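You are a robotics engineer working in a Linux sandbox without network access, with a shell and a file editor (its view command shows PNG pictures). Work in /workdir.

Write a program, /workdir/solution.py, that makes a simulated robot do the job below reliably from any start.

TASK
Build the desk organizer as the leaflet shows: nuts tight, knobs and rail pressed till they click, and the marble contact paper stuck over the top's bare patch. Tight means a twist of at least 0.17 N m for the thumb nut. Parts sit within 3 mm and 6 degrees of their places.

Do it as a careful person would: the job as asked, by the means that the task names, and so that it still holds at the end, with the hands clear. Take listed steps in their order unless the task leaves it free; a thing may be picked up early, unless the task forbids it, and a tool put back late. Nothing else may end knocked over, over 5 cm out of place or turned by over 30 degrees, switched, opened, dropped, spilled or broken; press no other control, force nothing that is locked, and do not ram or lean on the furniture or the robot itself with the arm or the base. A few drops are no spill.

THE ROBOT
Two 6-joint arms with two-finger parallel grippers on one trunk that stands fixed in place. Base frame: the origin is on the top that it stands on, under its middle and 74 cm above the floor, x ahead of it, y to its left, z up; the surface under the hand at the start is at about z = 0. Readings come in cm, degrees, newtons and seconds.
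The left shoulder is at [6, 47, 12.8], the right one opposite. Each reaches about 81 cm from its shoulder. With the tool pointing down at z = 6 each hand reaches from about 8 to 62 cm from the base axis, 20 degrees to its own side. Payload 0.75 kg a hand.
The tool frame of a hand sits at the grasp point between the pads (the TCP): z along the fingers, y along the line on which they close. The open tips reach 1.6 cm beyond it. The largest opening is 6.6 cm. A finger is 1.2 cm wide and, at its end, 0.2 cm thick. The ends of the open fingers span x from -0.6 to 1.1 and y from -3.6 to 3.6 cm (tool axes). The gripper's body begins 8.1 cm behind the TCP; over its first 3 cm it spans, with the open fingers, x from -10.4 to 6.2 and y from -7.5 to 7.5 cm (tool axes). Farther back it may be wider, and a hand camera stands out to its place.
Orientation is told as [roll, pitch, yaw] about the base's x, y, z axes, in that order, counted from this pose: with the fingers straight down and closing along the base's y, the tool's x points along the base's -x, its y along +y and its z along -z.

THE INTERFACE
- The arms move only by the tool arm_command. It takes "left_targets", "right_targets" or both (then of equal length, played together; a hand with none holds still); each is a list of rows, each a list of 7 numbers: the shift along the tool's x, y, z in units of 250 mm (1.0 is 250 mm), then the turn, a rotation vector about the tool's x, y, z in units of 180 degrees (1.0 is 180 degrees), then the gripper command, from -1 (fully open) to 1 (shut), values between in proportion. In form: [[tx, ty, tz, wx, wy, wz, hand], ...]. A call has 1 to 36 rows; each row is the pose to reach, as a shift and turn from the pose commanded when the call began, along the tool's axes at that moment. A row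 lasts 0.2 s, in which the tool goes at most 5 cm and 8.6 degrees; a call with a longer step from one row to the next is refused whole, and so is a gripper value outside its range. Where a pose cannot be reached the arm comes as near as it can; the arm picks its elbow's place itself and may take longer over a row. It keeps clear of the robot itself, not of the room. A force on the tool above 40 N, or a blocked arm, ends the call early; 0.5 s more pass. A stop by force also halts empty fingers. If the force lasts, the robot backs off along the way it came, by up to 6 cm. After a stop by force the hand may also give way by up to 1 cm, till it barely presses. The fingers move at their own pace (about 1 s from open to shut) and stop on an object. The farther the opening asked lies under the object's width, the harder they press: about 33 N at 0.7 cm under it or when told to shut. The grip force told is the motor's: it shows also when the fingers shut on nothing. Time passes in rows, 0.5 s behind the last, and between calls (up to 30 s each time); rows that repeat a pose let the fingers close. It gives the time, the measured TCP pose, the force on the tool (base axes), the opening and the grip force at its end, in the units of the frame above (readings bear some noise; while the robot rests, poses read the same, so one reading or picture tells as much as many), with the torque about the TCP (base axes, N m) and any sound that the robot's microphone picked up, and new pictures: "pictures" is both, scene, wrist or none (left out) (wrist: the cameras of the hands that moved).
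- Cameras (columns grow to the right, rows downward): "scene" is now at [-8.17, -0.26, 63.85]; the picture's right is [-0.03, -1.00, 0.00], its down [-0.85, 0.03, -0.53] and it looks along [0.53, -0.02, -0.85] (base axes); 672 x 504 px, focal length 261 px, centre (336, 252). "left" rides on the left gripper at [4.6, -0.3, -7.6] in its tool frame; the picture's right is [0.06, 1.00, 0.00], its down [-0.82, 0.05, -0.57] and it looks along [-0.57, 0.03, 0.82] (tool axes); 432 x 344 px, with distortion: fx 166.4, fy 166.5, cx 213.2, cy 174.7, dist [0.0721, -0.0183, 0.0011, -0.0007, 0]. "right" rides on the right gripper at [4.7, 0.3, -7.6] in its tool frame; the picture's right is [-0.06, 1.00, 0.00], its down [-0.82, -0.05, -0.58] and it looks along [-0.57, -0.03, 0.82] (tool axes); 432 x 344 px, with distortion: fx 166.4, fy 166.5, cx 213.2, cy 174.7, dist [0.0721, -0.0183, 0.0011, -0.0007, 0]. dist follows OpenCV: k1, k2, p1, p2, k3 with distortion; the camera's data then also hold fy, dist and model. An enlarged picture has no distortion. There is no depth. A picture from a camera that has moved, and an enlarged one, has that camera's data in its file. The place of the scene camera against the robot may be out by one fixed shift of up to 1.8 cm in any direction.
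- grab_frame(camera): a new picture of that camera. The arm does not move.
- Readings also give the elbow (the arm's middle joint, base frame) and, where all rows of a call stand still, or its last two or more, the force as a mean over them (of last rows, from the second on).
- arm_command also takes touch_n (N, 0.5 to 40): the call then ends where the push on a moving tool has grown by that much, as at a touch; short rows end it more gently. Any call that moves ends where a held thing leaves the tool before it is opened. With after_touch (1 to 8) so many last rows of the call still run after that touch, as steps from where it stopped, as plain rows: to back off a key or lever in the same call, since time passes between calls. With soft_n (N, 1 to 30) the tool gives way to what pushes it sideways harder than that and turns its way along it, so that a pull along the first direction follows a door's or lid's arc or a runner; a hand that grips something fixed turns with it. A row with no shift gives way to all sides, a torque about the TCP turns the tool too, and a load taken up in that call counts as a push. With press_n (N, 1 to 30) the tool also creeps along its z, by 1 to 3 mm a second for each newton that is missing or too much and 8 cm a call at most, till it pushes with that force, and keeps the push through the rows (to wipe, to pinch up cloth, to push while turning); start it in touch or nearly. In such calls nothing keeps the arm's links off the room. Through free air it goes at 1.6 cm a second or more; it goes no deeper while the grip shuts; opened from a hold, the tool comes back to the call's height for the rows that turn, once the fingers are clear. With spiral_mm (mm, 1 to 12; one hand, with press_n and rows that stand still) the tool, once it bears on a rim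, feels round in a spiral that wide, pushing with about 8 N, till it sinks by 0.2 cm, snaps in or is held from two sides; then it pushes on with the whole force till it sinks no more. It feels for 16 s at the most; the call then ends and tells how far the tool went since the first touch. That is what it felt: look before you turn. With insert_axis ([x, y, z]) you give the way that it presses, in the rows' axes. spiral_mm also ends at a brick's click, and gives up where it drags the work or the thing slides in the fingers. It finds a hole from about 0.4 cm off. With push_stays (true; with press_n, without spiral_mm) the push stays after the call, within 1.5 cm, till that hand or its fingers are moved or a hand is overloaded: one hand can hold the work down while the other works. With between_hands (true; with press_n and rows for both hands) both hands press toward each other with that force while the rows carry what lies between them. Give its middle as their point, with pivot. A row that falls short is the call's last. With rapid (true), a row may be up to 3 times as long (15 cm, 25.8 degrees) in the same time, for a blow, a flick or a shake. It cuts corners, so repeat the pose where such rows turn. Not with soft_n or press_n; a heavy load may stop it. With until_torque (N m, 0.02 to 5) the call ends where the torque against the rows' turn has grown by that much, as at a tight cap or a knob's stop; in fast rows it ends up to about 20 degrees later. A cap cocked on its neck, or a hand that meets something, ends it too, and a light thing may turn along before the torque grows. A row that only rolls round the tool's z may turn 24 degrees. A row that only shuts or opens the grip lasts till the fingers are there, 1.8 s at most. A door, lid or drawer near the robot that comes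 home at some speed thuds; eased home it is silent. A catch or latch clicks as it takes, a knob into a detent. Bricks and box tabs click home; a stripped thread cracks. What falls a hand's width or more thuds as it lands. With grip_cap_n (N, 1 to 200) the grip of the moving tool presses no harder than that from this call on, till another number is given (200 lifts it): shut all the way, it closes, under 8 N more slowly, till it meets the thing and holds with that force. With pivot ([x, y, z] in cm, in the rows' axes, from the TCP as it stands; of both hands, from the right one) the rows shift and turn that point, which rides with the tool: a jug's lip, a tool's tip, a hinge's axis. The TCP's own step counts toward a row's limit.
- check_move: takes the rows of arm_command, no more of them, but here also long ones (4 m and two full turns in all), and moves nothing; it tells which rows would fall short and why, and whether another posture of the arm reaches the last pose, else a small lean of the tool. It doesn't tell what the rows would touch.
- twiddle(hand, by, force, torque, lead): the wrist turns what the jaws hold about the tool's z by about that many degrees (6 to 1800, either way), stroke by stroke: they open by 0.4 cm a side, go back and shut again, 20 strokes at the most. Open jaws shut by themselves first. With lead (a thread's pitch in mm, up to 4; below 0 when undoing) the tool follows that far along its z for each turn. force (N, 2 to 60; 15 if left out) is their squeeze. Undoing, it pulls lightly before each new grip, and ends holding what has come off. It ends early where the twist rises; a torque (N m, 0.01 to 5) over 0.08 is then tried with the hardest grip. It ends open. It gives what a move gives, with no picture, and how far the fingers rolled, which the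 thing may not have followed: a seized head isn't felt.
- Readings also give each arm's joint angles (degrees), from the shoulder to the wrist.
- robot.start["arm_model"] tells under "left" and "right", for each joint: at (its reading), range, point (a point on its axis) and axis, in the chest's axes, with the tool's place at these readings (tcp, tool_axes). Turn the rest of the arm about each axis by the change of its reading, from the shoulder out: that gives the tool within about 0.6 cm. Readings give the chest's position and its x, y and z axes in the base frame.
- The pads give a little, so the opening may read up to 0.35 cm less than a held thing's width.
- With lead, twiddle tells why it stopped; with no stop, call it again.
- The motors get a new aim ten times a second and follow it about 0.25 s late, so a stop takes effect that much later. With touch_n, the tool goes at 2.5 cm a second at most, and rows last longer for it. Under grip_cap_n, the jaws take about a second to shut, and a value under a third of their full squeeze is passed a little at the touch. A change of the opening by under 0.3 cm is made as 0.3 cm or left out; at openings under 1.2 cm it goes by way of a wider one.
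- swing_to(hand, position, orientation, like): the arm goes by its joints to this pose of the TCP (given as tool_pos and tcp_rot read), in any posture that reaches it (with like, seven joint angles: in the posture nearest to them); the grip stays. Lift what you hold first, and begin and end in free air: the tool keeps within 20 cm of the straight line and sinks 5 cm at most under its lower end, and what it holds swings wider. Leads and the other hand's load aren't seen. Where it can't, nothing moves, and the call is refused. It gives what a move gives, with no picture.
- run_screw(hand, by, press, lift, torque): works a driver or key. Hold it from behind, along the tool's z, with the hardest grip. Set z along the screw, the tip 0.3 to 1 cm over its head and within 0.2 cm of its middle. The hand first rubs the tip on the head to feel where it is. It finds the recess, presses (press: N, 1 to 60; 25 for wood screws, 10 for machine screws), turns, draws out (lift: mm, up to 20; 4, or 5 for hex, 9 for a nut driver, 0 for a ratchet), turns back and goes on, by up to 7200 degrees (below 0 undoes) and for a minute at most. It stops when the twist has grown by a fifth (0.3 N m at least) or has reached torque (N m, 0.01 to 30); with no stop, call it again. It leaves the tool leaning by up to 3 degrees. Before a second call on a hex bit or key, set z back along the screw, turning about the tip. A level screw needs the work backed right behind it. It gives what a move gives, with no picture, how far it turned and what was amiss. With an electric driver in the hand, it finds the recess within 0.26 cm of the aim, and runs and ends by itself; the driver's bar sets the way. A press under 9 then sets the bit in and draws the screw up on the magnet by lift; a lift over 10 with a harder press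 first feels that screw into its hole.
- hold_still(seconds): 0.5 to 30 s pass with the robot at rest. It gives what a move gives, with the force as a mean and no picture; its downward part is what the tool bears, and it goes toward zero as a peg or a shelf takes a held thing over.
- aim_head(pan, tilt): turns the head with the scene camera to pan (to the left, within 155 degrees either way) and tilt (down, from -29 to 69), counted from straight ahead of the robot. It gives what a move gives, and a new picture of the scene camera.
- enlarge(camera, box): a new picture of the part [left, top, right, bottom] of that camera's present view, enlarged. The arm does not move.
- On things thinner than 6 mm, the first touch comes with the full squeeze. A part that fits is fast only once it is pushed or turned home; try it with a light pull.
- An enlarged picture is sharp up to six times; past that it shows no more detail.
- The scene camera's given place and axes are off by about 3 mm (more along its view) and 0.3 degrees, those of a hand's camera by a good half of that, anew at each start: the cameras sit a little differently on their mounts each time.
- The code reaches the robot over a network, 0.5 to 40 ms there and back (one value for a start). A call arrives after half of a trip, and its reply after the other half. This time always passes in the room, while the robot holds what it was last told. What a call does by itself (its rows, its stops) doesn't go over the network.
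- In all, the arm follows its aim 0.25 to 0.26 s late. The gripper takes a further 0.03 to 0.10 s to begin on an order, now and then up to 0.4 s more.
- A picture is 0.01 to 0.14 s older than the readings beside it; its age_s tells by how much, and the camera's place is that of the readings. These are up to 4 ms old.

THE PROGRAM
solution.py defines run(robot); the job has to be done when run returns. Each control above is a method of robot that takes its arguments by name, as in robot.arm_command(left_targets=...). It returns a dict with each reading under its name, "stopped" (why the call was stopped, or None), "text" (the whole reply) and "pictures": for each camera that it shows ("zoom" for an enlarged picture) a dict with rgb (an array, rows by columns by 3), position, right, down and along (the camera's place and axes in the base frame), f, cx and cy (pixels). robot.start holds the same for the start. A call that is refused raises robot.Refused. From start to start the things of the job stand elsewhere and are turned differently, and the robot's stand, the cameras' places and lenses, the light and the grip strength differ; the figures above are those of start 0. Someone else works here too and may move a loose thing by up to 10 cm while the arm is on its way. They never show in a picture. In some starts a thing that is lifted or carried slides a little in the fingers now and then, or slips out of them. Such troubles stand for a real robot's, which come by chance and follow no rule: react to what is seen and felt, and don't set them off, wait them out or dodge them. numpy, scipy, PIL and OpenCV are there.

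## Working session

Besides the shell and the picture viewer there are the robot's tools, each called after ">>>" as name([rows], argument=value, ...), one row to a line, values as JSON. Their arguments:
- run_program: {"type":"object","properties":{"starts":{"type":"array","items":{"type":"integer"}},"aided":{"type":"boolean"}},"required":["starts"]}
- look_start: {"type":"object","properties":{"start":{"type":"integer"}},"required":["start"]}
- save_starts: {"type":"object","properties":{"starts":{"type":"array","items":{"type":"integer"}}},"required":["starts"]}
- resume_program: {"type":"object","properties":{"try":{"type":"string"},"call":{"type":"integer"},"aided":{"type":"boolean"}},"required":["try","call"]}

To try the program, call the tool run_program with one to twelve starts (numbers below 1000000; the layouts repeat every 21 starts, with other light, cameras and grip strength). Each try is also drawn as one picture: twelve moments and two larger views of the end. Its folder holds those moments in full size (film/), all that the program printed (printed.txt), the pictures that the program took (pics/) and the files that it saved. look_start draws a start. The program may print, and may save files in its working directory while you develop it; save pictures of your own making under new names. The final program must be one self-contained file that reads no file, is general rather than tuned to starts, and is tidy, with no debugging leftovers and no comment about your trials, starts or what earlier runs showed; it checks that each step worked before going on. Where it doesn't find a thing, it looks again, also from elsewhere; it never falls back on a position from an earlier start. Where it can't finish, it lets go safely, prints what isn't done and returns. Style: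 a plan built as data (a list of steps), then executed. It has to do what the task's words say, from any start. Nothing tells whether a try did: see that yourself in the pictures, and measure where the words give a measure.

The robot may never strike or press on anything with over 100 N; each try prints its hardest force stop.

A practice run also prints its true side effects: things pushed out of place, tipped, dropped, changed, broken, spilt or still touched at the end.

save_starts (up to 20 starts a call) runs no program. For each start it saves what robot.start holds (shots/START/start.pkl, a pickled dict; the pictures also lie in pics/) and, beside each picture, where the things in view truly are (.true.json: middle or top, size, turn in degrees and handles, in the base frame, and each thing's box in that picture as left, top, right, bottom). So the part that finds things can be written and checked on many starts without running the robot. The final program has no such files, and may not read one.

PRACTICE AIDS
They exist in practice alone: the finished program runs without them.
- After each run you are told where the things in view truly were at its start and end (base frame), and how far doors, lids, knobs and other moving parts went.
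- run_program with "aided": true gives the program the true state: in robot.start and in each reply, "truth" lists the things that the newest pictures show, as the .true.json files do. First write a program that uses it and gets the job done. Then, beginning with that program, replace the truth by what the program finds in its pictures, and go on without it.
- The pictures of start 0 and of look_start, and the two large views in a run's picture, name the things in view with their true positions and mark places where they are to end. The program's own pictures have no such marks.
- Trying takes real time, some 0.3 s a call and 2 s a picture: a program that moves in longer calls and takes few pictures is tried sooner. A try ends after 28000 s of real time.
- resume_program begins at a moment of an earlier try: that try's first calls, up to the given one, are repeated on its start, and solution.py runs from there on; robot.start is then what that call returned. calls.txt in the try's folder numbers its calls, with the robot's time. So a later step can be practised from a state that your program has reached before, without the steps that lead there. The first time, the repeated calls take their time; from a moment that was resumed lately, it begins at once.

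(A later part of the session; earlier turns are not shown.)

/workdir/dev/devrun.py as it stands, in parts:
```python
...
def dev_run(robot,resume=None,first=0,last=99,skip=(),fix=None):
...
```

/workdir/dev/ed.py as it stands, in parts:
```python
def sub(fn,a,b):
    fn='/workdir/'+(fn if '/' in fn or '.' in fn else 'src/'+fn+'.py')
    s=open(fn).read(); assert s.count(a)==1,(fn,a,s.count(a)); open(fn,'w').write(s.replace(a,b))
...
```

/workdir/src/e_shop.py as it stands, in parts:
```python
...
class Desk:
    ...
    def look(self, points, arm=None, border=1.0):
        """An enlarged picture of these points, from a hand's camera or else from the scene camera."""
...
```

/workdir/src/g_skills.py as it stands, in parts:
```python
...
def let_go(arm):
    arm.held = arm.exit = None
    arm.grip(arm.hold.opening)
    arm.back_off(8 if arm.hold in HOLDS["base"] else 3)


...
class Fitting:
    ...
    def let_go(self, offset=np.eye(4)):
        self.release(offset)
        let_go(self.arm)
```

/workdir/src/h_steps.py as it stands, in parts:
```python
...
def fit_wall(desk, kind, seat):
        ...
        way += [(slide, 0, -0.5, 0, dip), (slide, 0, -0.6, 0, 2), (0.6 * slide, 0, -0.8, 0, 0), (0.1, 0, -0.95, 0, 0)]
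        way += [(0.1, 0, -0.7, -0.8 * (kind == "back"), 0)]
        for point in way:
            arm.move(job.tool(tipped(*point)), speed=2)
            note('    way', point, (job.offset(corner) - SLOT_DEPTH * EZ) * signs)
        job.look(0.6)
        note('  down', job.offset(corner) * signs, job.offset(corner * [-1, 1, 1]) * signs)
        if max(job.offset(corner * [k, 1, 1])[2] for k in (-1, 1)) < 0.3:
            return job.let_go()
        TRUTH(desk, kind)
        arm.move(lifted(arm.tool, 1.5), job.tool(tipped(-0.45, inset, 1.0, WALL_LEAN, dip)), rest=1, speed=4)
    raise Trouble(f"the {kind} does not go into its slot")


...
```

```bash
cd /workdir; cat src/e_survey.py src/f_plan.py | head -c 29000
```

```text
from e_shop import *


# ----------------------------------------------------------------------------
# Finding things on the desk.
# ----------------------------------------------------------------------------

# What there is, and how many of it, in the order in which it is looked for.
THINGS = {"leaflet": 1, "rack": 1, "upright": 3, "back": 1, "top": 1, "bag": 1, "block": 1, "drawer": 2,
          "stand": 1, "paper": 1, "short cup": 1, "tall cup": 1, "rail": 1, "nut": 2, "knob": 2}
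FURNITURE = ("rack", "stand", "block", "leaflet", "bag")
HUES = COLOURS | {"base": green, "top": green, "short cup": blue, "rack": lambda log: np.maximum(green(log), brown(log))}


def edge_maps(view):
    """For each of eight directions, how surely an edge runs that way at each pixel."""
    grey = view.log.mean(axis=2, keepdims=True)
    picture = cv2.GaussianBlur(0.58 * grey + 1.73 * (view.log - grey), (0, 0), 0.8)
    du, dv = (cv2.Sobel(picture, -1, *order, scale=1 / 8) for order in ((1, 0), (0, 1)))
    uu, uv, vv = (du * du).sum(2), (du * dv).sum(2), (dv * dv).sum(2)
    strength, twice = 255 * ramp(np.sqrt(uu + vv), 0.012, 0.05), np.arctan2(-2 * uv, vv - uu)
    return [np.uint8(strength * ramp(np.cos(twice - np.float32(k * np.pi / 4)), 0.6, 0.9)) for k in range(8)]


def unexplained(desk, view):
    """The pixels that lie neither on an arm nor on an edge of something known."""
    known = view.masked.copy()
    for part in desk.parts:
        sighting = Sighting(view, part.shape, lambda x: part.pose, blocks=desk.blocks(part))
        sighting.search(None, 0.0)
        for pixel in sighting.origins.round().astype(int).tolist():
            cv2.circle(known, pixel, 3, 1, -1)
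    return known == 0


def guesses(desk, view, maps, kind, stance):
    """Where the outline of a thing in this stance runs along edges: a score, the spot in the line of sight, and the thing."""
    shape, eye = SHAPES[kind], view.pose[:3, 3]
    step, middle = 2 * shape.spacing, apply(stance, shape.boxes[0][0][:3, 3])
    spots = np.array(np.meshgrid(np.arange(-3, 72, step), np.arange(-57, 72, step), middle[2])).reshape(3, -1).T
    spots = spots[view.holds(view.project(spots))]
    reach = int(0.5 * step * view.f / np.median(apply(inv(view.pose), spots)[:, 2]) + 0.5)
    colour = HUES.get(kind, plain)
    spots = spots[cv2.dilate(colour(view.log), np.ones((25, 25)))[tuple(view.project(spots).astype(int).T[::-1])] > 0.8]
    hue = cv2.dilate(shows(colour, view.log), np.ones((5, 5))) * unexplained(desk, view)
    disc = cv2.getStructuringElement(cv2.MORPH_ELLIPSE, (2 * reach + 1,) * 2)
    maps = np.array([cv2.blur(cv2.dilate(np.uint8(edges * hue), disc), disc.shape) for edges in maps])
    maps -= np.minimum(maps, np.roll(maps, 4, axis=0) // 2)
    maps[:, [0, -1]] = maps[:, :, [0, -1]] = 100
    spots = spots[~behind_boxes(spots, eye, desk.blocks(margin=0.4) + desk.fixtures)]
    radius = norm((apply(stance, BULK[kind]) - middle)[:, :2], axis=1).max()
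    turns = spins(1 if kind in ROUND and abs(stance[2, 2]) > 0.99 else 2 * int(np.pi * radius / step))
    cells, found = (spots / (12 if turns[1:] else 3)).round() @ [1000, 1, 0], []
    for cell, spin in itertools.product(np.unique(cells), turns):
        near = spots[cells == cell]
        centre = near.mean(axis=0)
        T = pose(centre) @ spin @ pose(-middle) @ stance
        points, tangents, _ = shape.outline(apply(inv(T), eye))
        if len(points) and (kind != "leaflet" or T[0, 1] > 0.8):
            some = np.linspace(0, len(points) - 1, 60).astype(int)
            points, ahead = apply(T, points[some]), apply(T, (points + 0.01 * tangents)[some])
            ways = np.round(np.arctan2(*(view.project(ahead) - view.project(points)).T[::-1]) * 8 / np.pi).astype(int) % 8
            u, v = np.clip(view.project(points + (near - centre)[:, None]) + 0.5, 0, view.size - 1).astype(int).transpose(2, 0, 1)
            scores = maps[ways, v, u].mean(axis=1) / 255
            part = Part(kind, pose(near[scores.argmax()] - centre) @ T)
            found.append((scores.max(), view.on_level(view.project(part.bulk(part.pose).mean(axis=0)), 2), part))
    return sorted(found, key=lambda option: -option[0])


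def missing(desk, kind):
    return THINGS[kind] - len(desk.of_kind(kind))


def likeliest(desk, rivals, eyes, doubt):
    """Takes a closer look at a spot. Of the things that may be there, gives the one that is seen best, or none."""
    views = [desk.look(rivals[0].corners(), eye, 2.5) for eye in eyes]
    rivals = [part for part in rivals if desk.measure(views, {part: doubt}, 0.5 if part.kind in FURNITURE else FOUND)
              and all(gap(part.pose, other.pose)[0] > 1.5 for other in desk.loose(*SMALL, *PANELS))]
    return sorted(rivals, key=lambda part: part.count * part.shape.spacing * (part.support - 0.6))[-1:]


def search(desk, view, maps, eyes, kind):
    """The things of a kind that a view shows and that are not known yet, the surest first."""
    alike = ("nut", "knob") if kind in ("nut", "knob") else [kind]
    options = sorted((option for other in alike for stance in LIES.get(other, spins(1))
                      for option in guesses(desk, view, maps, other, stance)), key=lambda option: -option[0])
    found = []
    for _ in range(6):
        if not options or options[0][0] < 0.25 or sum(part.support > 0.85 for part in found) >= missing(desk, kind):
            break
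        rivals, (best, spot, _) = [], options[0]
        for score, middle, part in options:
            if score > 0.7 * best and norm(middle - spot) < 2.2 and all(
                    other.kind != part.kind or gap(other.pose, part.pose)[1] > 25 for other in rivals):
                rivals.append(part)
        found += [part for part in likeliest(desk, rivals[:6], eyes, 2.5 * SHAPES[kind].spacing + 0.2)
                  if part.kind == kind and all(gap(part.pose, other.pose)[0] > 2 for other in found)]
        note('  tried', kind, float(best), spot, [(p.kind, round(p.support, 2)) for p in rivals[:6]])
        options = [option for option in options if norm(option[1] - spot) >= 2.2]
    return sorted(found, key=lambda part: -part.support)


def hunt(desk, view, eyes, kinds):
    """Looks for what is missing of these kinds: where it is kept, then all over a view."""
    maps = edge_maps(view)
    for kind in kinds:
        for place in [holder.pose @ home for keeper, kept, home in HOMES if kept == kind for holder in desk.of_kind(keeper)]:
            if missing(desk, kind):
                desk.parts += likeliest(desk, [Part(kind, place)], eyes, 0.3 if kind in SMALL else 0.8)
        if missing(desk, kind):
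            desk.parts += search(desk, view, maps, eyes, kind)[:missing(desk, kind)]


def find_base(desk, view):
    """Finds the base anew, with all that is on it."""
    rest, before = copy.copy(desk), desk.base.pose
    rest.parts = desk.loose(*THINGS)
    for _, _, guess in guesses(rest, view, edge_maps(view), "base", np.eye(4))[:5]:
        desk.set_base(guess.pose)
        if desk.measure([desk.look(desk.base.corners(), border=2.5)], {desk.base: 1.5}):
            return
    desk.set_base(before)
    raise Trouble("the base is not in sight")


def find(desk, kind):
    """Looks for missing parts of a kind with the scene camera, and then with the hands behind what is in its way."""
    desk.clear_view()
    hunt(desk, desk.overview(), [None], [kind])
    spots = np.array(list(itertools.product(range(-2, 67, 2), range(-54, 50, 2), [1.0])))
    screens = [desk.blocks(*desk.loose(*THINGS), margin=1)]
    screens += [part.shape.blocks(part.pose, 1) for part in desk.loose("stand", "drawer", "tall cup", "top", "rack", "block")]
    for screen in screens:
        hidden = spots[behind_boxes(spots, desk.scene_pose()[:3, 3], screen)]
        for arm in desk.nearest_arms(hidden) if len(hidden) else ():
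            if missing(desk, kind) and not arm.held and desk.watch(arm, hidden, EZ, (50, 65, 85)):
                hunt(desk, desk.look(hidden, arm, 3), [arm], [kind])
                desk.retire(arm)
                break


def check_desk(desk):
    """Makes sure that the base and the loose parts are where they were, and looks for those that are not."""
    if not desk.measure([desk.look(desk.base.corners(), border=2.5)], {desk.base: 1.0}) and not desk.holder(desk.base):
        find_base(desk, desk.overview())
    quarters, gone = {}, set()
    for part in desk.loose(*SMALL):
        if not desk.holder(part):
            quarters.setdefault((part.pose[0, 3] > 32, part.pose[1, 3] > -12), []).append(part)
    for parts in quarters.values():
        view = desk.look(np.concatenate([part.corners() for part in parts]), border=2.5)
        for part in parts:
            seen = copy.copy(part)
            desk.parts.remove(part)
            if desk.measure([view], {seen: 0.8}, 0.5) or seen.count < 40:
                desk.parts.append(part)
            else:
                gone.add(part.kind)
    if gone:
        note('gone', gone)
        hunt(desk, desk.overview(), [None], [kind for kind in THINGS if kind in gone])
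from e_survey import *


# ----------------------------------------------------------------------------
# Ways to hold each part, and the choice among them.
# ----------------------------------------------------------------------------

@dataclass(eq=False)
class Hold:
    """The tool's pose in a part's frame, the part's width there, and how far the fingers open for it."""
    tool: np.ndarray
    width: float
    opening: float
    cost: float


def fan(point, inward, closing, width, play, leans, cost=0.0):
    """Holds with the pads at a point of a part, leaning about the line on which they close."""
    return [Hold(frame(point, rotation(lean * closing) @ inward, side * closing) @ pose(-PAD), width,
                 min(width + play, OPEN), cost + (lean / 45) ** 2) for lean in leans for side in (-1, 1)]


def touches(point, way, leans):
    """Shut fingers with their tips on a point of a part, which they are to push along way."""
    holds = []
    for lean, spin, roll in itertools.product(leans, spins(12), spins(4)):
        T = frame(point, way, np.roll(way, 1)) @ spin @ turn(EY, lean) @ roll
        reach = 0.45 * abs(way @ T[:3, 0]) + 0.2 * abs(way @ T[:3, 1])
        holds.append(Hold(pose(-reach * way) @ T @ pose(-TIP), 0.0, 0.0, (lean / 45) ** 2))
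    return holds


LEANS = range(-60, 61, 15)
BASE_DROOP = 2.6
WALL_LEAN = 18
NUT_HOLD = Hold(frame([0, 0, 2.2], -EZ, EY), 2.5, 3.8, 0.0)
HOLDS = {
    "base": fan([MIDDLE + STUD_X, 0, 2.8], -EZ, EX, 0.6, 2.0, [0]),
    "upright": [h for x in (-2.5, 0, 2.5) for h in fan([x, 0, 1.5], -EZ, EY, 0.8, 1.4, LEANS, 0.5 * abs(x))],
    "back": [h for x in (-4, 0, 4) for h in fan([x, 0, 1.8], -EZ, EY, 0.4, 0.9, LEANS, 0.1 * abs(x))],
    "top": [h for x in (-4, 0, 4) for h in fan([x, 4.6, 0], -EY, EZ, 0.8, 0.8, LEANS, 0.1 * abs(x))],
    "nut": [NUT_HOLD] + fan([0, 0, 1.55], -EZ, EY, 2.5, 1.5, (15, 30, 45, 60), 0.5),
    "paper": [Hold(shift(6.3, 0, 0.15) @ turn(EY, -bend) @ flat_pose(0.8, -2.8, yaw) @ h.tool, 0.1, 1.4 + bend / 28,
                   ((yaw - 70) / 45) ** 2)
              for bend in (25, 35) for yaw in (45, 60, 75, 90, 105) for h in fan([0, 0, 0], EY, EZ, 0, 0, [0])],
    "rail": [h for x in (-4, 0, 4) for h in fan([x, 0, 3.8], -EZ, EY, 0.6, 1.6, LEANS, 0.2 * abs(x))]
    + [h for x in (-4, 0, 4) for k in (-1, 1) for lean in LEANS
       for h in fan([x, k * (0.8 * np.cos(np.radians(lean)) + 0.5 * np.sin(np.radians(abs(lean))) - 0.35), 3.8],
                    -k * EY, EZ, 0.6, 1.6, [lean], 1 + 0.2 * abs(x))],
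    "drawer": fan([0, 0, 4.2], -EZ, EY, 4.7, 1.8, LEANS) + fan([0, 1.3, 4.4], -EY, EZ, 0.9, 1.2, range(-45, 46, 15))
    + [h for x in (-3.3, 3.3) for h in fan([x, 0.8, 1.0], -EY, EX, 0.4, 1.4, (20, 30, 40), 1.5)],
    "knob": fan([0, 0, 2.15], -EZ, EY, 1.8, 1.5, (0, 15, 30, 45, 55)),
    "tall cup": fan([0, 0, 7.6], -EZ, EY, 4.4, 1.2, range(0, 61, 15)),
    "short cup": fan([0, 0, 3.3], -EZ, EY, 4.4, 1.2, range(0, 61, 15)),
}
ALIKE = {kind: spins(24 if kind in ROUND else 2 if kind in ("upright", "back", "rail") else 1) for kind in SHAPES}
UP = [shift(z=1.5), shift(z=3.5)]


def page(angle):
    """The paper turned up about its far edge."""
    return turn_about(PAPER_EDGE, EX, -angle)


# The hand peels the paper off its block by one end, and draws it onto the top from beyond the other end.
PEEL = [shift(-2, 0, 3.5), shift(-7.5, 0, 13), shift(-7.5, 0, 19)]
TRAIL = [page(15) @ shift(x, 0, z) @ turn_about(6.3 * EX, EY, flatter)
         for x, z, flatter in ((0, 0, 0), (-4, 2, 0), (-9, 5, 8), (-14, 8, 15), (-18, 9.5, 20), (-18, 17, 25))]
EXITS = {"base": [shift(z=3), shift(z=7)], "paper": PEEL}
# Where, counted from its seat, a part is let go, and the moves by which it comes there.
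ENTRIES = {
    **dict.fromkeys(("upright", "back"), (spins(1), [shift(z=2) @ turn_about(-2.8 * EZ, EX, -WALL_LEAN), shift(z=3.5)])),
    "top": ([shift(z=1.2) @ turn(EX, 11)], UP),
    "paper": ([shift(-0.1 - steeper / 100, 0, 1.8) @ turn_about(6.3 * EX, EY, -steeper) for steeper in (0, 12, 24)], TRAIL),
    "drawer": ([shift(0, 0.15, out) for out in (4.0, 4.5, 6.2)], [shift(z=3.5), shift(z=7.5)]),
}


@dataclass(eq=False)
class Site:
    """Poses in which a part may be taken or left, the best first, and the moves by which it goes from there."""
    places: list
    way: list = field(default_factory=lambda: UP)
    holds: list = None
    beside: bool = False


def take_site(part):
    return Site([part.pose], [part.pose @ move @ inv(part.pose) for move in EXITS.get(part.kind, ())] or UP)


def seat_site(kind, place):
    offsets, way = ENTRIES.get(kind, (spins(1), UP))
    return Site([place @ offset for offset in offsets], [place @ move @ inv(place) for move in way],
                HOLDS[kind][:1 if kind == "nut" else None])


@dataclass(eq=False)
class Stop:
    """An arm with a part at the place where it takes or leaves it, and the loose parts that are in its way."""
    arm: Arm
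    hold: Hold
    place: np.ndarray
    spin: np.ndarray
    way: list
    q: np.ndarray
    cost: float
    blockers: list = None
    path: list = None

    @property
    def tool(self):
        return self.place @ self.hold.tool

    def shadow(self):
        """Boxes over the part of the desk that the arm comes close to."""
        points = np.concatenate([self.arm.body(q, hand_points(OPEN)[0])[0] for q in self.path])
        cells = np.unique((points[points[:, 2] < 15, :2] / 4).round(), axis=0)
        return [(shift(*cell), np.array([5.0, 5.0, 40.0])) for cell in 4 * cells]


def strain(arm, q):
    """How awkward a posture is: near a limit, stretched out, with a straight or twisted wrist."""
    return (max(1 - arm.kin.slack(q) / 25, 0) + max(2.5 - q[2] / 20, 0) + max(2.5 - abs(q[4]) / 10, 0)
            + (q[3] / 130) ** 2 + (q[5] / 250) ** 2 + 0.5 * (q[4] < 0))


def best_stop(desk, arm, part, hold, site, limit):
    """The easiest way for an arm to have a part in this hold at a site, or None if all cost more than limit."""
    stops = [Stop(arm, hold, place @ spin, spin, site.way, q, strain(arm, q) + rank / len(site.places))
             for rank, place in enumerate(site.places) for spin in (ALIKE[part.kind] if hold.width else spins(1))
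             for q in arm.postures(place @ spin @ hold.tool) if q[4] > 0 or part.kind != "paper"]
    best = None
    for stop in sorted(stops, key=lambda stop: stop.cost):
        if stop.cost >= limit:
            break
        path = stop.path = [stop.q]
        for T in [stop.tool @ shift(z=-3)] + [move @ stop.tool for move in stop.way]:
            path.append(None if path[-1] is None else arm.solve(T, path[-1], 100 if part.kind == "paper" else 60))
        if path[-1] is None:
            continue
        stop.cost += 5 * ramp(min(q[2] for q in path), 36, 22) ** 2
        rooms = {}
        load = part.bulk(inv(hold.tool)) if part.seat is None and gap(stop.place, part.pose)[0] > 0.1 else None
        for piece in (path[:1], path[1:]):
            found = list(desk.clearances(arm, piece, hold.opening, None, [part], site.beside).items())
            if load is not None:
                fixed = [other for other in desk.parts if other is part or other.seat is not None or other.kind not in SMALL]
                found += [(other, room - 1) for other, room in desk.clearances(arm, piece, hold.opening, load, fixed, False).items() if other]
            for other, room in found:
                rooms[other] = min(room, rooms.get(other, room))
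            stop.blockers = [other for other, room in rooms.items() if room < 0.1]
            if not set(stop.blockers) <= set(desk.loose(*SMALL)):
                break
        else:
            stop.cost += 2 * ramp(min(room for room in rooms.values() if room >= 0.1), 0.9, 0.1) + 4 * len(stop.blockers)
            if stop.cost < limit:
                best, limit = stop, stop.cost - 0.15
    return best


def all_stops(desk, part, site, arms, leeway):
    """The best stop for each arm and hold, as far as it comes within leeway of the very best."""
    stops, limit = [], 18.0
    for hold, arm in itertools.product(sorted(site.holds or HOLDS[part.kind], key=lambda hold: hold.cost), arms):
        stop = hold.cost < limit and best_stop(desk, arm, part, hold, site, limit - hold.cost)
        if stop:
            stop.cost += hold.cost
            stops.append(stop)
            limit = min(limit, stop.cost + leeway)
    return sorted(stops, key=lambda stop: stop.cost)


def free_spots(desk, part, near, count, avoid=()):
    """Sites on the bare desk where a part can be put down, those first that are nearest to all the points near."""
    spots = SPOTS + EZ
    places, halves = (np.array(column) for column in zip(*desk.blocks(part), *desk.fixtures, *avoid))
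    rooms = np.array([distances(spot[None], places, halves).min() for spot in spots]) - np.ptp(BULK[part.kind], axis=0).min() / 2
    costs = np.max([norm(spots[:, :2] - point[:2], axis=1) for point in near], axis=0) + 10 * ramp(rooms, 8, 1)
    turns = [spin @ stance for stance in STANCES.get(part.kind, spins(1)) for spin in spins(1 if part.kind in ROUND else 18)]
    sites, open_ = [], (rooms > 2.3) & ~behind_boxes(spots, desk.scene_pose()[:3, 3], desk.blocks(part))
    while open_.any() and len(sites) < count:
        spot = spots[np.argmin(np.where(open_, costs, np.inf))]
        free = [T for T in shift(*spot[:2]) @ turns if distances(part.bulk(T), places, halves).min() > 2.0]
        sites += [Site(free)] if free else []
        open_ &= norm(spots - spot, axis=1) > (4 + len(sites) / 3 if free else 2)
    return sites


def direct_leg(desk, part, takes, end):
    """The cost of the best way from one of the takes straight to the end, and its two stops."""
    best = (25.0, None, None)
    for take in takes:
        leave = take.hold in end.holds and best_stop(desk, take.arm, part, take.hold, end, best[0] - take.cost - 0.15)
        if leave:
            best = (take.cost + leave.cost, take, leave)
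    return best


def best_leg(desk, part, end):
    """The cost of taking a part to the end, the first two stops of that route, and whether they are all."""
    takes = all_stops(desk, part, take_site(part), desk.arms, 9.0)
    best = (*direct_leg(desk, part, takes, end), True)
    leaves = all_stops(desk, part, end, desk.arms, 2.5) if best[0] > 4 and part.kind in (*SMALL, "base") else []
    for take, leave in sorted(itertools.product(takes, leaves), key=lambda pair: pair[0].cost + pair[1].cost)[:12]:
        cost = take.cost + leave.cost + 3.0
        if cost + 1.0 < best[0]:
            near = [stop.arm.kin.shoulder * [1, 0.25, 0] + 8 * EX for stop in (take, leave)]
            for spot in free_spots(desk, part, near, 7):
                down = best_stop(desk, take.arm, part, take.hold, spot, min(best[0] - cost - 0.5, 4))
                again = down and best_stop(desk, leave.arm, part, leave.hold, spot, min(best[0] - cost - 0.5, 4))
                for place in spot.places if again else ():
                    again = best_stop(desk, leave.arm, part, leave.hold, Site([place]), min(best[0] - cost - 0.3, 4))
                    down = again and best_stop(desk, take.arm, part, take.hold, Site([place]), min(best[0] - cost - again.cost, 4))
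                    if down:
                        best = (cost + down.cost + again.cost, take, down, False)
    return best
```

```bash
cd /workdir; cat src/g_skills.py dev/devrun.py dev/boot.py dev/fake.py dev/fall.sh dev/ed.py notes.sh| head -c 29000
```

```text
from f_plan import *


# ----------------------------------------------------------------------------
# Taking parts up, carrying them, and lining them up with their seats.
# ----------------------------------------------------------------------------

def approach(desk, stop, T, opening=None):
    """Travels to a pose in free air next to a stop; the hand returns there if anything goes wrong."""
    path = stop.arm.follow([T], stop.q)
    if path is None:
        raise Trouble(f"the {stop.arm.name} arm does not reach that far")
    desk.travel(stop.arm, path[-1], opening, rest=1)
    stop.arm.exit = T


def pick(desk, part, stop):
    arm, hold = stop.arm, stop.hold
    desk.put(part, stop.place)
    desk.retire(arm.partner)
    approach(desk, stop, stop.tool @ shift(z=-8 if part is desk.base else -3.5), min(hold.opening + 1.5, OPEN))
    if not desk.measure([desk.look(part.corners(), eye, 1.5) for eye in (arm, None)], {part: 1.0}):
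        if part is not desk.base:
            desk.parts.remove(part)
            hunt(desk, desk.look(part.corners(), arm, 4), [arm, None], [part.kind])
        raise Trouble(f"the {part.kind} is not where it was")
    T = part.pose @ hold.tool
    arm.opening = hold.opening
    arm.move(T @ shift(z=-3), T, speed=6)
    arm.settle(T, PAD, tolerance(T[:3, 2], 0.08, 0.15, 0.7), 2)
    width = arm.grip(0.0)
    note('  gripped', part.kind, width, twist_of(inv(T) @ arm.tool))
    if abs(width - hold.width + 0.1) > 0.3:
        arm.grip(hold.opening)
        raise Trouble(f"the fingers missed the {part.kind}")
    part.grasp = twist(twist_of(inv(arm.tool) @ T) * [1, 0, 1, 0, 1, 0]) @ inv(hold.tool)
    if part is desk.base:
        part.grasp = turn_about(PAD, EX, -BASE_DROOP * hold.tool[1, 0]) @ part.grasp
    part.seat, arm.held, arm.hold, arm.exit = None, part, hold, stop.way[-1] @ T
    arm.move(*(move @ T for move in stop.way), speed=6)


def let_go(arm):
    arm.held = arm.exit = None
    arm.grip(arm.hold.opening)
    arm.back_off(8 if arm.hold in HOLDS["base"] else 3)


def set_down(desk, part, stop):
    arm = stop.arm
    approach(desk, stop, lifted(stop.tool, 7 if part is desk.base else 4))
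    if not desk.measure([desk.look(part.corners(), eye, 1.5) for eye in (arm, None)], {part: 1.3}):
        raise Trouble(f"the {part.kind} is not in the hand")
    T = stop.place @ inv(part.grasp)
    arm.settle(lifted(T, 2), PAD, tolerance(EZ, 0.5, 0.5, 2), 2)
    arm.settle(lifted(T, 0.3), PAD, tolerance(EZ, 0.2, 0.1, 0.7), 3)
    arm.nudge(PAD, [-0.45 * EZ], tolerance(EZ, 0.03, 0.1, 0.7))
    let_go(arm)
    desk.put(part, stop.place)


def work_space(place):
    """The box round the base, at this pose, that is to stay free of loose parts."""
    return place @ shift(y=-6), np.array([17.0, 15.0, 30.0])


def park(desk, part, avoid):
    """Puts a part, held or not, on a free spot outside these boxes."""
    arm = desk.holder(part)
    takes = [] if arm else [take for take in all_stops(desk, part, take_site(part), desk.arms, 4) if not take.blockers]
    for spot, take in itertools.product(free_spots(desk, part, [part.pose[:3, 3]], 20, avoid), takes[:10] or [None]):
        down = (take or arm) and best_stop(desk, take.arm if take else arm, part, (take or arm).hold, spot, 5.0)
        if down and not down.blockers:
            note('park', part.kind, part.pose[:2, 3], down.place[:2, 3])
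            if take:
                pick(desk, part, take)
            return set_down(desk, part, down)
    raise Trouble(f"the {part.kind} cannot be put out of the way")


def fetch(desk, kind, site):
    """Gets a loose part of this kind into a hold in which it can be left at the site. Gives the part and that stop."""
    avoid = [work_space(site.places[0] if kind == "base" else desk.base.pose)]
    for arm in desk.arms:
        if arm.held:
            fits = arm.held.kind == kind and arm.hold in site.holds
            leave = fits and best_stop(desk, arm, arm.held, arm.hold, site, 9.0)
            if leave and not leave.blockers:
                return arm.held, leave
            park(desk, arm.held, avoid)
    if not desk.loose(kind):
        find(desk, kind)
    for _ in range(8):
        astray = [part for part in desk.loose(kind) if gap(part.pose, site.places[0])[0] < 4]
        legs = [(*best_leg(desk, part, site), part) for part in astray or desk.loose(kind)]
        cost, take, leave, direct, part = min(legs, key=lambda leg: leg[0], default=[None] * 5)
        if take is None:
            raise Trouble(f"no {kind} is in sight and within reach")
        note('leg', kind, direct, take.arm.name, cost, take.hold.cost, take.q, leave.q, [p.kind for p in take.blockers + leave.blockers])
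        if take.blockers or leave.blockers:
            park(desk, (take.blockers + leave.blockers)[0], avoid + take.shadow() + leave.shadow())
            continue
        pick(desk, part, take)
        if direct:
            return part, leave
        set_down(desk, part, leave)
    raise Trouble(f"the {kind} cannot be brought into a good hold")


def reach_for(desk, part, holds, way=(), arms=None, lead=np.eye(4)):
    """Brings an empty hand next to the easiest of these holds on a seated part, and gives that stop."""
    stops = all_stops(desk, part, Site([part.pose], list(way), holds, beside=bool(arms)), arms or desk.arms, 0.0)
    if not stops:
        raise Trouble(f"the {part.kind} is out of reach")
    stop = stops[0]
    note('reach', part.kind, stop.arm.name, stop.cost, stop.q, [p.kind for p in stop.blockers])
    if not arms:
        for blocker in stop.blockers:
            park(desk, blocker, [work_space(desk.base.pose), *stop.shadow()])
        desk.retire(stop.arm.partner)
    approach(desk, stop, lead @ stop.tool @ shift(z=-3), stop.hold.opening)
    return stop


def press(arm, point, way, forces):
    """Pushes harder and harder till a snap has been heard, and eases off. Tells whether it has."""
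    for force in forces:
        if "snap" not in arm.heard:
            reply = arm.push(point, force * way)
            note('  press', force, arm.tool[:3, 3], reply[arm.name + '_contact_force'], arm.heard)
    arm.push(point, 0 * way)
    return "snap" in arm.heard


class Fitting:
    """A part that is fetched and held before its seat on a host. Offsets count in the seat's axes."""

    def __init__(self, desk, kind, host, seat):
        site = seat_site(kind, host.pose @ seat)
        self.part, self.stop = fetch(desk, kind, site)
        self.desk, self.host, self.arm, self.seat = desk, host, self.stop.arm, seat @ self.stop.spin
        self.helper, self.eyes, self.arm.heard = self.arm.partner, [self.arm, None], ""
        desk.retire(self.helper)
        approach(desk, self.stop, site.way[-1] @ self.stop.tool)

    @property
    def place(self):
        return self.host.pose @ self.seat

    def tool(self, offset=np.eye(4)):
        return self.place @ offset @ inv(self.part.grasp)

    def offset(self, point=(0, 0, 0)):
        return apply(inv(self.place) @ self.part.pose, point) - point

    def watch(self, points, side):
        """Lets the other hand look on as well, if it can."""
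        self.focus = apply(self.place, points)
        if self.desk.watch(self.helper, self.focus, side):
            self.eyes[1] = self.helper

    def look(self, doubt=0.3, border=3.5):
        views = [self.desk.look(self.focus, eye, border) for eye in self.eyes]
        for doubt in (doubt, 1.0, 2.0):
            hosts = {self.host: 0.5 * doubt} if self.host.kind == "drawer" else {}
            if self.desk.measure(views, {self.desk.base: 0.5 * doubt, **hosts, self.part: doubt}):
                return note('  seen', twist_of(inv(self.place) @ self.part.pose))
        raise Trouble(f"the {self.part.kind} or its seat is not to be seen")

    def line_up(self, offset, across, angle=0.6, point=(0, 0, 0)):
        T = self.tool(offset)
        if gap(T, self.arm.tool)[0] > 0.35:
            self.arm.move(T, speed=5)
        self.arm.settle(T, apply(self.part.grasp, point), tolerance(self.place[:3, 2], across, 0.1, angle))
        note('  lined', twist_of(inv(self.place @ offset) @ self.part.pose))

    def hover(self, height, across=0.035, angle=0.6, border=3.5):
        """Holds the part that high over its seat, lined up by eye."""
        self.arm.move(self.tool(shift(z=height + 0.8)), rest=1)
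        self.watch(self.part.corners(shift(z=height)), self.place[:3, 0] if self.part.kind == "rail" else self.arm.tool[:3, 1])
        for doubt in (1.3, 0.3):
            self.look(doubt, border)
            self.line_up(shift(z=height), across, angle)

    def feel_in(self, rim, depth, wiggle=0.0):
        """Lowers the part along its z onto the rim of its hole and circles there till it has sunk by depth."""
        axes, tip = self.place[:3, :3], self.part.grasp[:3, 3]
        weights = tolerance(axes[:, 2], 0.03, 0.1, 0.3 if wiggle else 2.0)
        self.arm.nudge(tip, [axes[:, 2] * (rim - 0.5 - self.offset()[2])], weights)
        for radius in (0.2, 0.3, 0.4, 0.5):
            note('  feel', self.offset())
            if self.offset()[2] < rim - depth:
                break
            home = -self.offset() * [1, 1, 0] - 0.1 * EZ
            angles = np.radians(np.arange(0, 361, 45))
            circle = [np.append(axes @ (home + radius * np.array([np.cos(a), np.sin(a), 0])),
                                wiggle * np.sin(2 * a) * axes[:, 2]) for a in angles]
            self.arm.nudge(tip, circle + [axes @ home], weights)
        note('  felt', self.offset())
        if self.offset()[2] > rim - depth:
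            raise Trouble(f"the {self.part.kind} did not find its way in")

    def release(self, offset=np.eye(4)):
        """Notes that the part now rests on the organizer, this far from its seat."""
        self.arm.held = None
        self.part.seat = inv(self.desk.base.pose) @ self.place @ offset
        self.desk.set_base(self.desk.base.pose)

    def let_go(self, offset=np.eye(4)):
        self.release(offset)
        let_go(self.arm)
from boot import *
import h_steps,g_skills,io,contextlib
def failed(desk,step,e):
    print(step.name,'FAILED',str(e)[:110],'call',desk.robot.n);e_shop.note('FAILED '+traceback.format_exc(limit=-3))
    snap(desk,desk.base.corners(),[None],'fail',8)
    show_truth(desk,step.kind)
h_steps.SNAP=snap;h_steps.TRUTH=show_truth;h_steps.FAILED=failed
def dev_run(robot,resume=None,first=0,last=99,skip=(),fix=None):
    desk=load(robot,resume) if resume else Desk(Proxy(robot))
    if fix: fix(desk)
    t0=time.time()
    for k,step in enumerate(h_steps.PLAN):
        if k<first or k>last or k in skip: continue
        with contextlib.redirect_stdout(io.StringIO()): save(desk,f's{k}')
        e_shop.note(f'#### {k} {step.name} call {desk.robot.n} t {desk.robot.t} real {time.time()-t0:.0f} cpu {time.process_time():.0f}')
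        flaw=h_steps.attempt(desk,step)
        show_truth(desk,step.kind,rel=step.kind!='base')
        if flaw: print('NOT DONE',k,step.name)
        if flaw and not (step.bring and desk.seated(step.kind,step.seat)) or os.path.exists('/workdir/STOP'):
            h_steps.empty_hands(desk);break
    save(desk,'end');print('real',round(time.time()-t0),'cpu',round(time.process_time()))
import sys,pickle,os,time,traceback
sys.path.insert(0,'/workdir/dev')
from util import *
import e_shop
START=int(os.getcwd().split('start')[-1].split('_')[0]) if 'start' in os.getcwd() else -1
KIND={'organizer base':'base','short upright':'upright','back panel':'back','top panel':'top','little drawer':'drawer','tall cup':'tall cup','short cup':'short cup','marble contact paper':'paper','thumb nut':'nut','drawer knob':'knob','brass rail':'rail'}
class Proxy:
    def __init__(s,robot,n=0):
        s.r=robot;s.start=robot.start;s.Refused=robot.Refused;s.n=n;s.truth='truth' in robot.start;s.f=open('log.txt','a');s.t=0
    def __getattr__(s,name):
        def call(**k):
            brief={a:(len(b) if 'targets' in a else np.round(b,1).tolist() if isinstance(b,list) else b) for a,b in k.items()}
            try: r=getattr(s.r,name)(**k)
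            except s.Refused as e:
                s.f.write(f'   REFUSED {name} {brief} {e}\n');s.f.flush();raise
            s.n+=1;s.last=r;s.t=r.get('time_s',s.t)
            if r.get('truth'): s.truth=r['truth']
            extra=[l for l in r['text'].splitlines() if not l.startswith(('left_','right_','chest','head pan','time_s')) and 'pics/' not in l] if name!='enlarge' else ''
            s.f.write(f"{s.n} t{s.t} {name} {brief} {r['stopped'] or ''} {' | '.join(extra)[:400]}\n");s.f.flush()
            return r
        return call
def from_truth(desk,truth):
    for t in truth:
        k=KIND.get(t['name'])
        if not k: continue
        x,y,z=t['centre'];yaw=t['yaw'];foot=t['foot_top_z'][0]
        P=flat_pose(x,y,yaw,z if k in('upright','back','top','paper') else 4.85 if k=='drawer' else foot)
        if k=='rail' and t['tilt']>45: P=flat_pose(x,y,yaw)@STANCES['rail'][0]
        if k=='top': desk.parts.append(Part('rack',flat_pose(x,y,yaw)));P=P@turn(EX,90)
        if k=='paper': desk.parts.append(Part('stand',P@shift(0,1.75,-6)))
        desk.parts.append(Part(k,P))
        if k=='base': desk.base=desk.parts[-1]
def save(desk,name):
    r=desk.robot
    for o in (desk,*desk.arms): o.robot=None
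    pickle.dump((r.n,desk),open(name+'.pkl','wb'))
    for o in (desk,*desk.arms): o.robot=r
    print('saved',name,'call',r.n,'t',r.t)
def load(robot,fn):
    n,desk=pickle.load(open(fn,'rb'));r=Proxy(robot,n)
    desk.left.partner,desk.right.partner=desk.right,desk.left
    if not hasattr(desk,'greys'): desk.greys={'scene':[],'left':[],'right':[]}
    for a in desk.arms:
        if a.hold is not None:
            for hs in HOLDS.values():
                for h in hs:
                    if np.allclose(h.tool,a.hold.tool) and h.width==a.hold.width: a.hold=h
    for o in (desk,*desk.arms): o.robot=r
    return desk
def boot(robot,cached=True):
    robot=Proxy(robot);desk=Desk(robot)
    for a in desk.arms: a.swing(Arm.REST)
    desk.scene=robot.aim_head(pan=0,tilt=55)['pictures']['scene']
    from_truth(desk,robot.truth)
    fn=f'/workdir/cache/cal{START}.pkl'
    if cached and os.path.exists(fn):
        desk.left.errors,desk.right.errors,desk.scene_errors=pickle.load(open(fn,'rb'))
        for a in desk.arms: a.tool=a.tool_at(a.q)
    else:
        keep=[p.pose.copy() for p in desk.parts]
        desk.calibrate()
        print('base',desk.base.pose[:2,3],yaw_of(desk.base.pose),'true',keep[0][:2,3],yaw_of(keep[0]))
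        for p,k in zip(desk.parts[1:],keep[1:]): p.pose=k
        pickle.dump((desk.left.errors,desk.right.errors,desk.scene_errors),open(fn,'wb'))
    return desk
def truth(desk,*kinds,rel=True):
    tr=desk.robot.grab_frame(camera='scene')['truth']
    B=[t for t in tr if t['name']=='organizer base'];B=flat_pose(*B[0]['centre'][:2],B[0]['yaw']) if B and rel else np.eye(4)
    for t in tr:
        if KIND.get(t['name']) in kinds: print('  TRUE',KIND[t['name']],np.round(apply(inv(B),t['centre']),2),'yaw',round(wrap(t['yaw']-yaw_of(B))),'tilt',t['tilt'],t['foot_top_z'])
COUNT=[0]
def show(ss,x):
    os.makedirs('fits',exist_ok=True)
    vs=[]
    for s in ss:
        if not any(s.view is v for v in vs): vs.append(s.view)
    for v in vs:
        COUNT[0]+=1;cv2.imwrite(f'fits/{COUNT[0]:03d}.jpg',label(draw([s for s in ss if s.view is v],x,1.5 if v.size[0]<500 else 1),str(COUNT[0])))
e_shop.SHOW=show
def record(desk,views,doubts):
    os.makedirs('rec',exist_ok=True);r=desk.robot
    for o in (desk,*desk.arms): o.robot=None
    keep=desk.scene,desk.lenses;desk.scene=desk.lenses=None
    for v in views: v._log=None
    pickle.dump((desk,views,doubts),open(f'rec/{COUNT[0]+1:03d}.pkl','wb'))
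    desk.scene,desk.lenses=keep
    for o in (desk,*desk.arms): o.robot=r
    note('  [fit %d call %d]'%(COUNT[0]+1,r.n))
e_shop.RECORD=record
import builtins
def quiet(*words):
    with open('notes.txt','a') as f: print(*(np.round(w,2) if isinstance(w,(np.ndarray,float)) else w for w in words),file=f)
if START>=0:
    for m in list(sys.modules.values()):
        if getattr(m,'note',None) is e_shop.note and m is not e_shop: m.note=quiet
    e_shop.note=note=quiet
def snap(desk,pts,eyes,name,border=2):
    os.makedirs('snap',exist_ok=True)
    for e in eyes:
        v=desk.look(pts,e,border);COUNT[0]+=1
        cv2.imwrite(f'snap/{COUNT[0]:03d}_{name}.png',v.rgb[...,::-1]);pickle.dump(v,open(f'snap/{COUNT[0]:03d}_{name}.pkl','wb'))
def show_truth(desk,*kinds,rel=True):
    import io,contextlib
    b=io.StringIO()
    if not desk.robot.truth: return
    with contextlib.redirect_stdout(b): truth(desk,*kinds,rel=rel)
    note(b.getvalue().rstrip())
# kinematic stand-in for the robot: checks planning on the saved layouts
import sys;sys.path.insert(0,'/workdir/dev')
from boot import *
import h_steps,g_skills,f_plan,e_survey
class Fake:
    class Refused(Exception): pass
    def __init__(s,n):
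        s.start=pickle.load(open(f'/workdir/shots/{n}/start.pkl','rb'));s.t=0;s.state=dict(s.start)
    def set(s,arm,aim,near):
        s.aims[arm.name]=aim;q=arm.kin.nearest(aim,near)
        if q is None: print('UNREACHABLE aim');q=near
        q=q+arm.sag(q);T=arm.kin.forward(q);h=arm.name
        s.state.update({h+'_tool_pos':T[:3,3],h+'_tcp_rot':Rotation.from_matrix((T@TOOL_DOWN)[:3,:3]).as_euler('xyz',degrees=True),h+'_joint angles':np.insert(q,2,0),'text':'heard: snap','stopped':None})
    def arm_command(s,left_targets=None,right_targets=None,**k):
        arm=s.desk.left if left_targets else s.desk.right;rows=left_targets or right_targets;s.t+=.5+.2*len(rows)
        s.set(arm,s.aims[arm.name]@twist(np.array(rows[-1][:6])*[25,25,25,180,180,180]),arm.goal)
        s.state[arm.name+'_grip_width']=max(arm.opening,s.w.get(arm.name,0) if arm.held or s.picking else 2.4 if any(f.name in('regrip','tighten_nuts','wind') for f in traceback.extract_stack()) else 0)
        s.state[arm.name+'_torque']=[0,0,.5 if any(f.name=='tighten_nuts' for f in traceback.extract_stack()) else .1]
        return s.state
    def swing_to(s,hand,position,orientation,like):
        s.set(getattr(s.desk,hand),pose(position,Rotation.from_euler('xyz',orientation,degrees=True).as_matrix())@TOOL_DOWN,np.array(like)[Kinematics.JOINTS]);return s.state
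Arm.BAND=Arm.BAND*0
Desk.look=lambda *a,**k:None
Desk.measure=lambda *a:True
real=g_skills.pick
def fpick(desk,part,stop):
    r=desk.robot;r.picking=True;r.w[stop.arm.name]=stop.hold.width-.1
    try: real(desk,part,stop)
    finally: r.picking=False
g_skills.pick=fpick
EXTRA={0:('knob',53,31),4:('knob',55,-33),7:('nut',45,-25),12:('knob',53,-1)}
def make(n):
    r=Fake(n);desk=r.desk=Desk(r);r.aims={};r.w={};r.picking=False
    for a in desk.arms: a.swing(Arm.REST)
    desk.parts=pickle.load(open(f'/workdir/cache/parts{n}.pkl','rb'));desk.base=desk.parts[0]
    if n in EXTRA and missing(desk,EXTRA[n][0]): desk.parts.append(Part(EXTRA[n][0],shift(*EXTRA[n][1:])))
    return desk
if __name__=='__main__':
    LAST=[];ras=f_plan.all_stops
    def fas(*a): LAST.append(a);return ras(*a)
    for m in (f_plan,g_skills,h_steps): m.all_stops=fas
    verbose='-v' in sys.argv
    for n in [int(a) for a in sys.argv[1:] if a.isdigit()]:
        log=[]
        def nt(*w):
            if verbose and not w[0].startswith(' '): print(*(np.round(x,1) if isinstance(x,(np.ndarray,float)) else x for x in w))
            if w[0]=='leg': log.append(f"{w[1][:4]}{'' if w[2] else '*'}{w[3][0].upper()}{w[4]:.0f}")
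            if w[0]=='trial': log.append(f'<{w[1][0]:.0f},{w[1][1]:.0f},{w[2]:.0f}:{w[3].sum():.0f}>')
            if w[0]=='park': log.append('PARK:'+w[1])
            if w[0]=='reach': log.append(f"({w[2][0].upper()}{w[3]:.0f})")
        for m in (e_shop,g_skills,h_steps,f_plan): m.note=nt
        desk=make(n);t0=time.process_time()
        for step in PLAN[1:]:
            t=time.process_time()
            try: perform(desk,step);desk.clear_view()
            except Exception as e:
                log.append(f'\n   !!{step.name}: {e!r}\n')
                if verbose or not isinstance(e,(Trouble,ValueError)): traceback.print_exc(limit=-4)
                if '-w' in sys.argv:
                    import why
                    print(step.name,e,'base',desk.base.pose[:2,3],[(p.kind,p.pose[:3,3].round(),round(yaw_of(p.pose))) for p in desk.loose(*SMALL) if p.kind==step.kind or p.kind in str(e)])
                    for a in LAST[-2:]: print(a[1].kind,a[2].places[0][:3,3]);why.why(*a[:4],short=True)
                    break
                for a in desk.arms: a.held=None;a.swing(Arm.REST)
                if step.seat is not None and desk.loose(step.kind):
                    desk.loose(step.kind)[0].seat=step.seat;desk.set_base(desk.base.pose)
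            if time.process_time()-t>6: log.append(f'[{time.process_time()-t:.0f}s]')
        print(n,' '.join(l for l in log if not (l[-1] in '0123' and not l[-2].isdigit()) and not (l[0]=='(' and l[-2] in '0123')),f'sim {desk.robot.t:.0f} cpu {time.process_time()-t0:.0f}',flush=True)
python3 fake.py $(seq 0 9) > /tmp/o1 2>&1 & python3 fake.py $(seq 10 19) > /tmp/o2 2>&1; wait; cat /tmp/o1 /tmp/o2 | grep -v '^ *$' | cut -c1-260 | head -c 6000
def sub(fn,a,b):
    fn='/workdir/'+(fn if '/' in fn or '.' in fn else 'src/'+fn+'.py')
    s=open(fn).read(); assert s.count(a)==1,(fn,a,s.count(a)); open(fn,'w').write(s.replace(a,b))
def between(fn,a,b,new):
    fn='/workdir/'+(fn if '/' in fn or '.' in fn else 'src/'+fn+'.py')
    s=open(fn).read(); assert s.count(a)==1,(fn,a,s.count(a)); i=s.index(a); j=s.index(b,i+1) if b else len(s); open(fn,'w').write(s[:i]+new+s[j:])
# notes.sh FROM TO RUN...
a=$1;b=$2;shift;shift
for d in "$@"; do echo == $d; awk -v a=$a -v b=$b 'BEGIN{k=a} /^####/{k=$2} k>=a&&k<=b' runs/$d/notes.txt | grep -vE '^cal|^errors|\[fit|^(left|right)_|^chest|^head|  measure|^ *~|^ *\^|^$|Traceback|devrun|step.skill|raise Tr' | sed 's/  */ /g;s/\[ /[/g;s/ \]/]/g;s/\b0\./\./g' | cut -c1-170; done
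```

```bash
cd /workdir; df -h . /tmp | head; du -sh runs; free -g; cat > /tmp/e.py <<'E'
from ed import *
sub('h_steps','''    job.let_go()
    job.look()
    check_seat(desk, job.part, job.place)
''','''    job.let_go()
''')
E
cd dev; python3 - < /tmp/e.py; grep -E '^[0-9]|!!' /tmp/o? | grep -v check_seat | cut -c1-250 | head -c 6000
```

```text
Filesystem      Size  Used Avail Use% Mounted on
/dev/vda        252G  4.2G   78G   6% /
/dev/vda        252G  4.2G   78G   6% /
2.2G	runs
               total        used        free      shared  buff/cache   available
Mem:               3           0           3           0           0           3
Swap:              0           0           0
/tmp/o1:0 <32,2,-87:10> nut*R7 papeR6 PARK:drawer drawR6 PARK:knob draw*R5 
/tmp/o1:1 <23,4,-12:7> <30,4,-90:9> <30,3,-75:8> <28,2,-60:9> <25,0,-45:9> baseR4 PARK:knob [6s] nut*R4 nut*R4 draw*R5 [7s] draw*R5 
/tmp/o1:2 <27,2,-90:19> <29,1,-90:20> <27,0,-75:17> <25,-2,-60:16> <23,-4,-45:11> baseR8 PARK:nut baseR4 PARK:short cup [7s] railL4 draw*R5 draw*R5 
/tmp/o1:3 <32,-2,-88:13> topL5 nut*R4 papeR6 PARK:drawer 
/tmp/o1:   !!stick the paper over the patch: Trouble('the right arm finds no free way')
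/tmp/o1:4 <32,-9,-90:40> <31,-5,-90:37> <30,-5,-75:38> <27,-7,-60:38> <24,-6,-45:34> upriR5 
/tmp/o1:   !!fit the back panel: Trouble('the left arm does not reach that far')
/tmp/o1:   !!stick the paper over the patch: Trouble('no paper is in sight and within reach')
/tmp/o1:5 <31,-11,-95:68> <30,-5,-90:45> <29,-6,-75:65> <26,-5,-60:65> <25,-3,-45:40> [7s] 
/tmp/o1:   !!stick the paper over the patch: Trouble('no paper is in sight and within reach')
/tmp/o1:   !!press the rail in: Trouble('no rail is in sight and within reach')
/tmp/o1:6 <32,-7,94:85> <30,-5,-90:11> <30,-6,-75:33> <29,-6,-60:32> <25,1,-45:9> 
/tmp/o1:   !!fit the back panel: Trouble('the left arm does not reach that far')
/tmp/o1:7 <29,-3,-91:13> nut*R5 nutR5 PARK:drawer papeR7 PARK:drawer draw*R4 
/tmp/o1:8 <34,-0,-94:11> topL4 
/tmp/o1:   !!stick the paper over the patch: Trouble('the left arm does not reach that far')
/tmp/o1:9 <24,5,-106:10> nut*R4 papeR5 PARK:drawer draw*R5 
/tmp/o2:10 <30,-1,-89:15> nut*R4 railL6 draw*R9 drawR5 PARK:short cup [11s] draw*R6 knobR4 
/tmp/o2:11 <15,12,-90:13> nut*R4 railL5 draw*R5 knob*R6 
/tmp/o2:12 <34,3,-90:15> topL9 PARK:rail topL5 nut*R4 draw*R6 [19s] draw*R8 drawR5 PARK:short cup knob*L8 
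/tmp/o2:13 <27,2,-90:11> nut*R4 papeR5 PARK:drawer draw*R5 [8s] 
/tmp/o2:   !!press the right knob in: Trouble('no knob is in sight and within reach')
/tmp/o2:14 <31,-5,-90:14> upriL4 topL8 PARK:rail topL4 nut*R4 drawR7 PARK:knob [6s] draw*R9 drawL5 PARK:short cup 
/tmp/o2:15 <28,-4,-90:11> topL5 draw*R5 draw*R5 knobR6 knob*L8 
/tmp/o2:16 <21,0,86:35> <23,1,-90:57> <21,-3,-75:34> <21,-5,-60:10> <30,1,-45:8> baseR4 PARK:drawer [7s] 
/tmp/o2:   !!start the right nut: Trouble('no nut is in sight and within reach')
/tmp/o2:   !!slide the left drawer in: Trouble('the drawer is out of reach')
/tmp/o2:   !!slide the right drawer in: AttributeError("'Fake' object has no attribute 'enlarge'")
/tmp/o2:   !!press the left knob in: Trouble('no knob is in sight and within reach')
/tmp/o2:   !!press the right knob in: AttributeError("'NoneType' object has no attribute 'pose'")
/tmp/o2:17 <20,-1,102:84> <30,1,-90:13> <30,1,-75:11> <28,-1,-60:11> <28,-6,-45:10> baseR4 PARK:rail [7s] topL9 PARK:rail topL5 nut*R4 draw*R5 [6s] drawR5 
/tmp/o2:18 <21,7,-128:11> <30,1,-90:11> <30,1,-75:10> <28,-1,-60:11> <25,-2,-45:9> nut*R4 
/tmp/o2:   !!slide the left drawer in: Trouble('the right arm finds no free way')
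/tmp/o2:19 <33,1,-90:11> nut*R4 draw*R5 
/tmp/o2:   !!slide the right drawer in: Trouble('no drawer is in sight and within reach')
```

```bash
cd /workdir; cat > solution.py <<'E'
import sys;sys.path.insert(0,'/workdir/dev')
from devrun import *
def run(robot): dev_run(robot)
E
rm -f STOP
```

```text
(no output)
```

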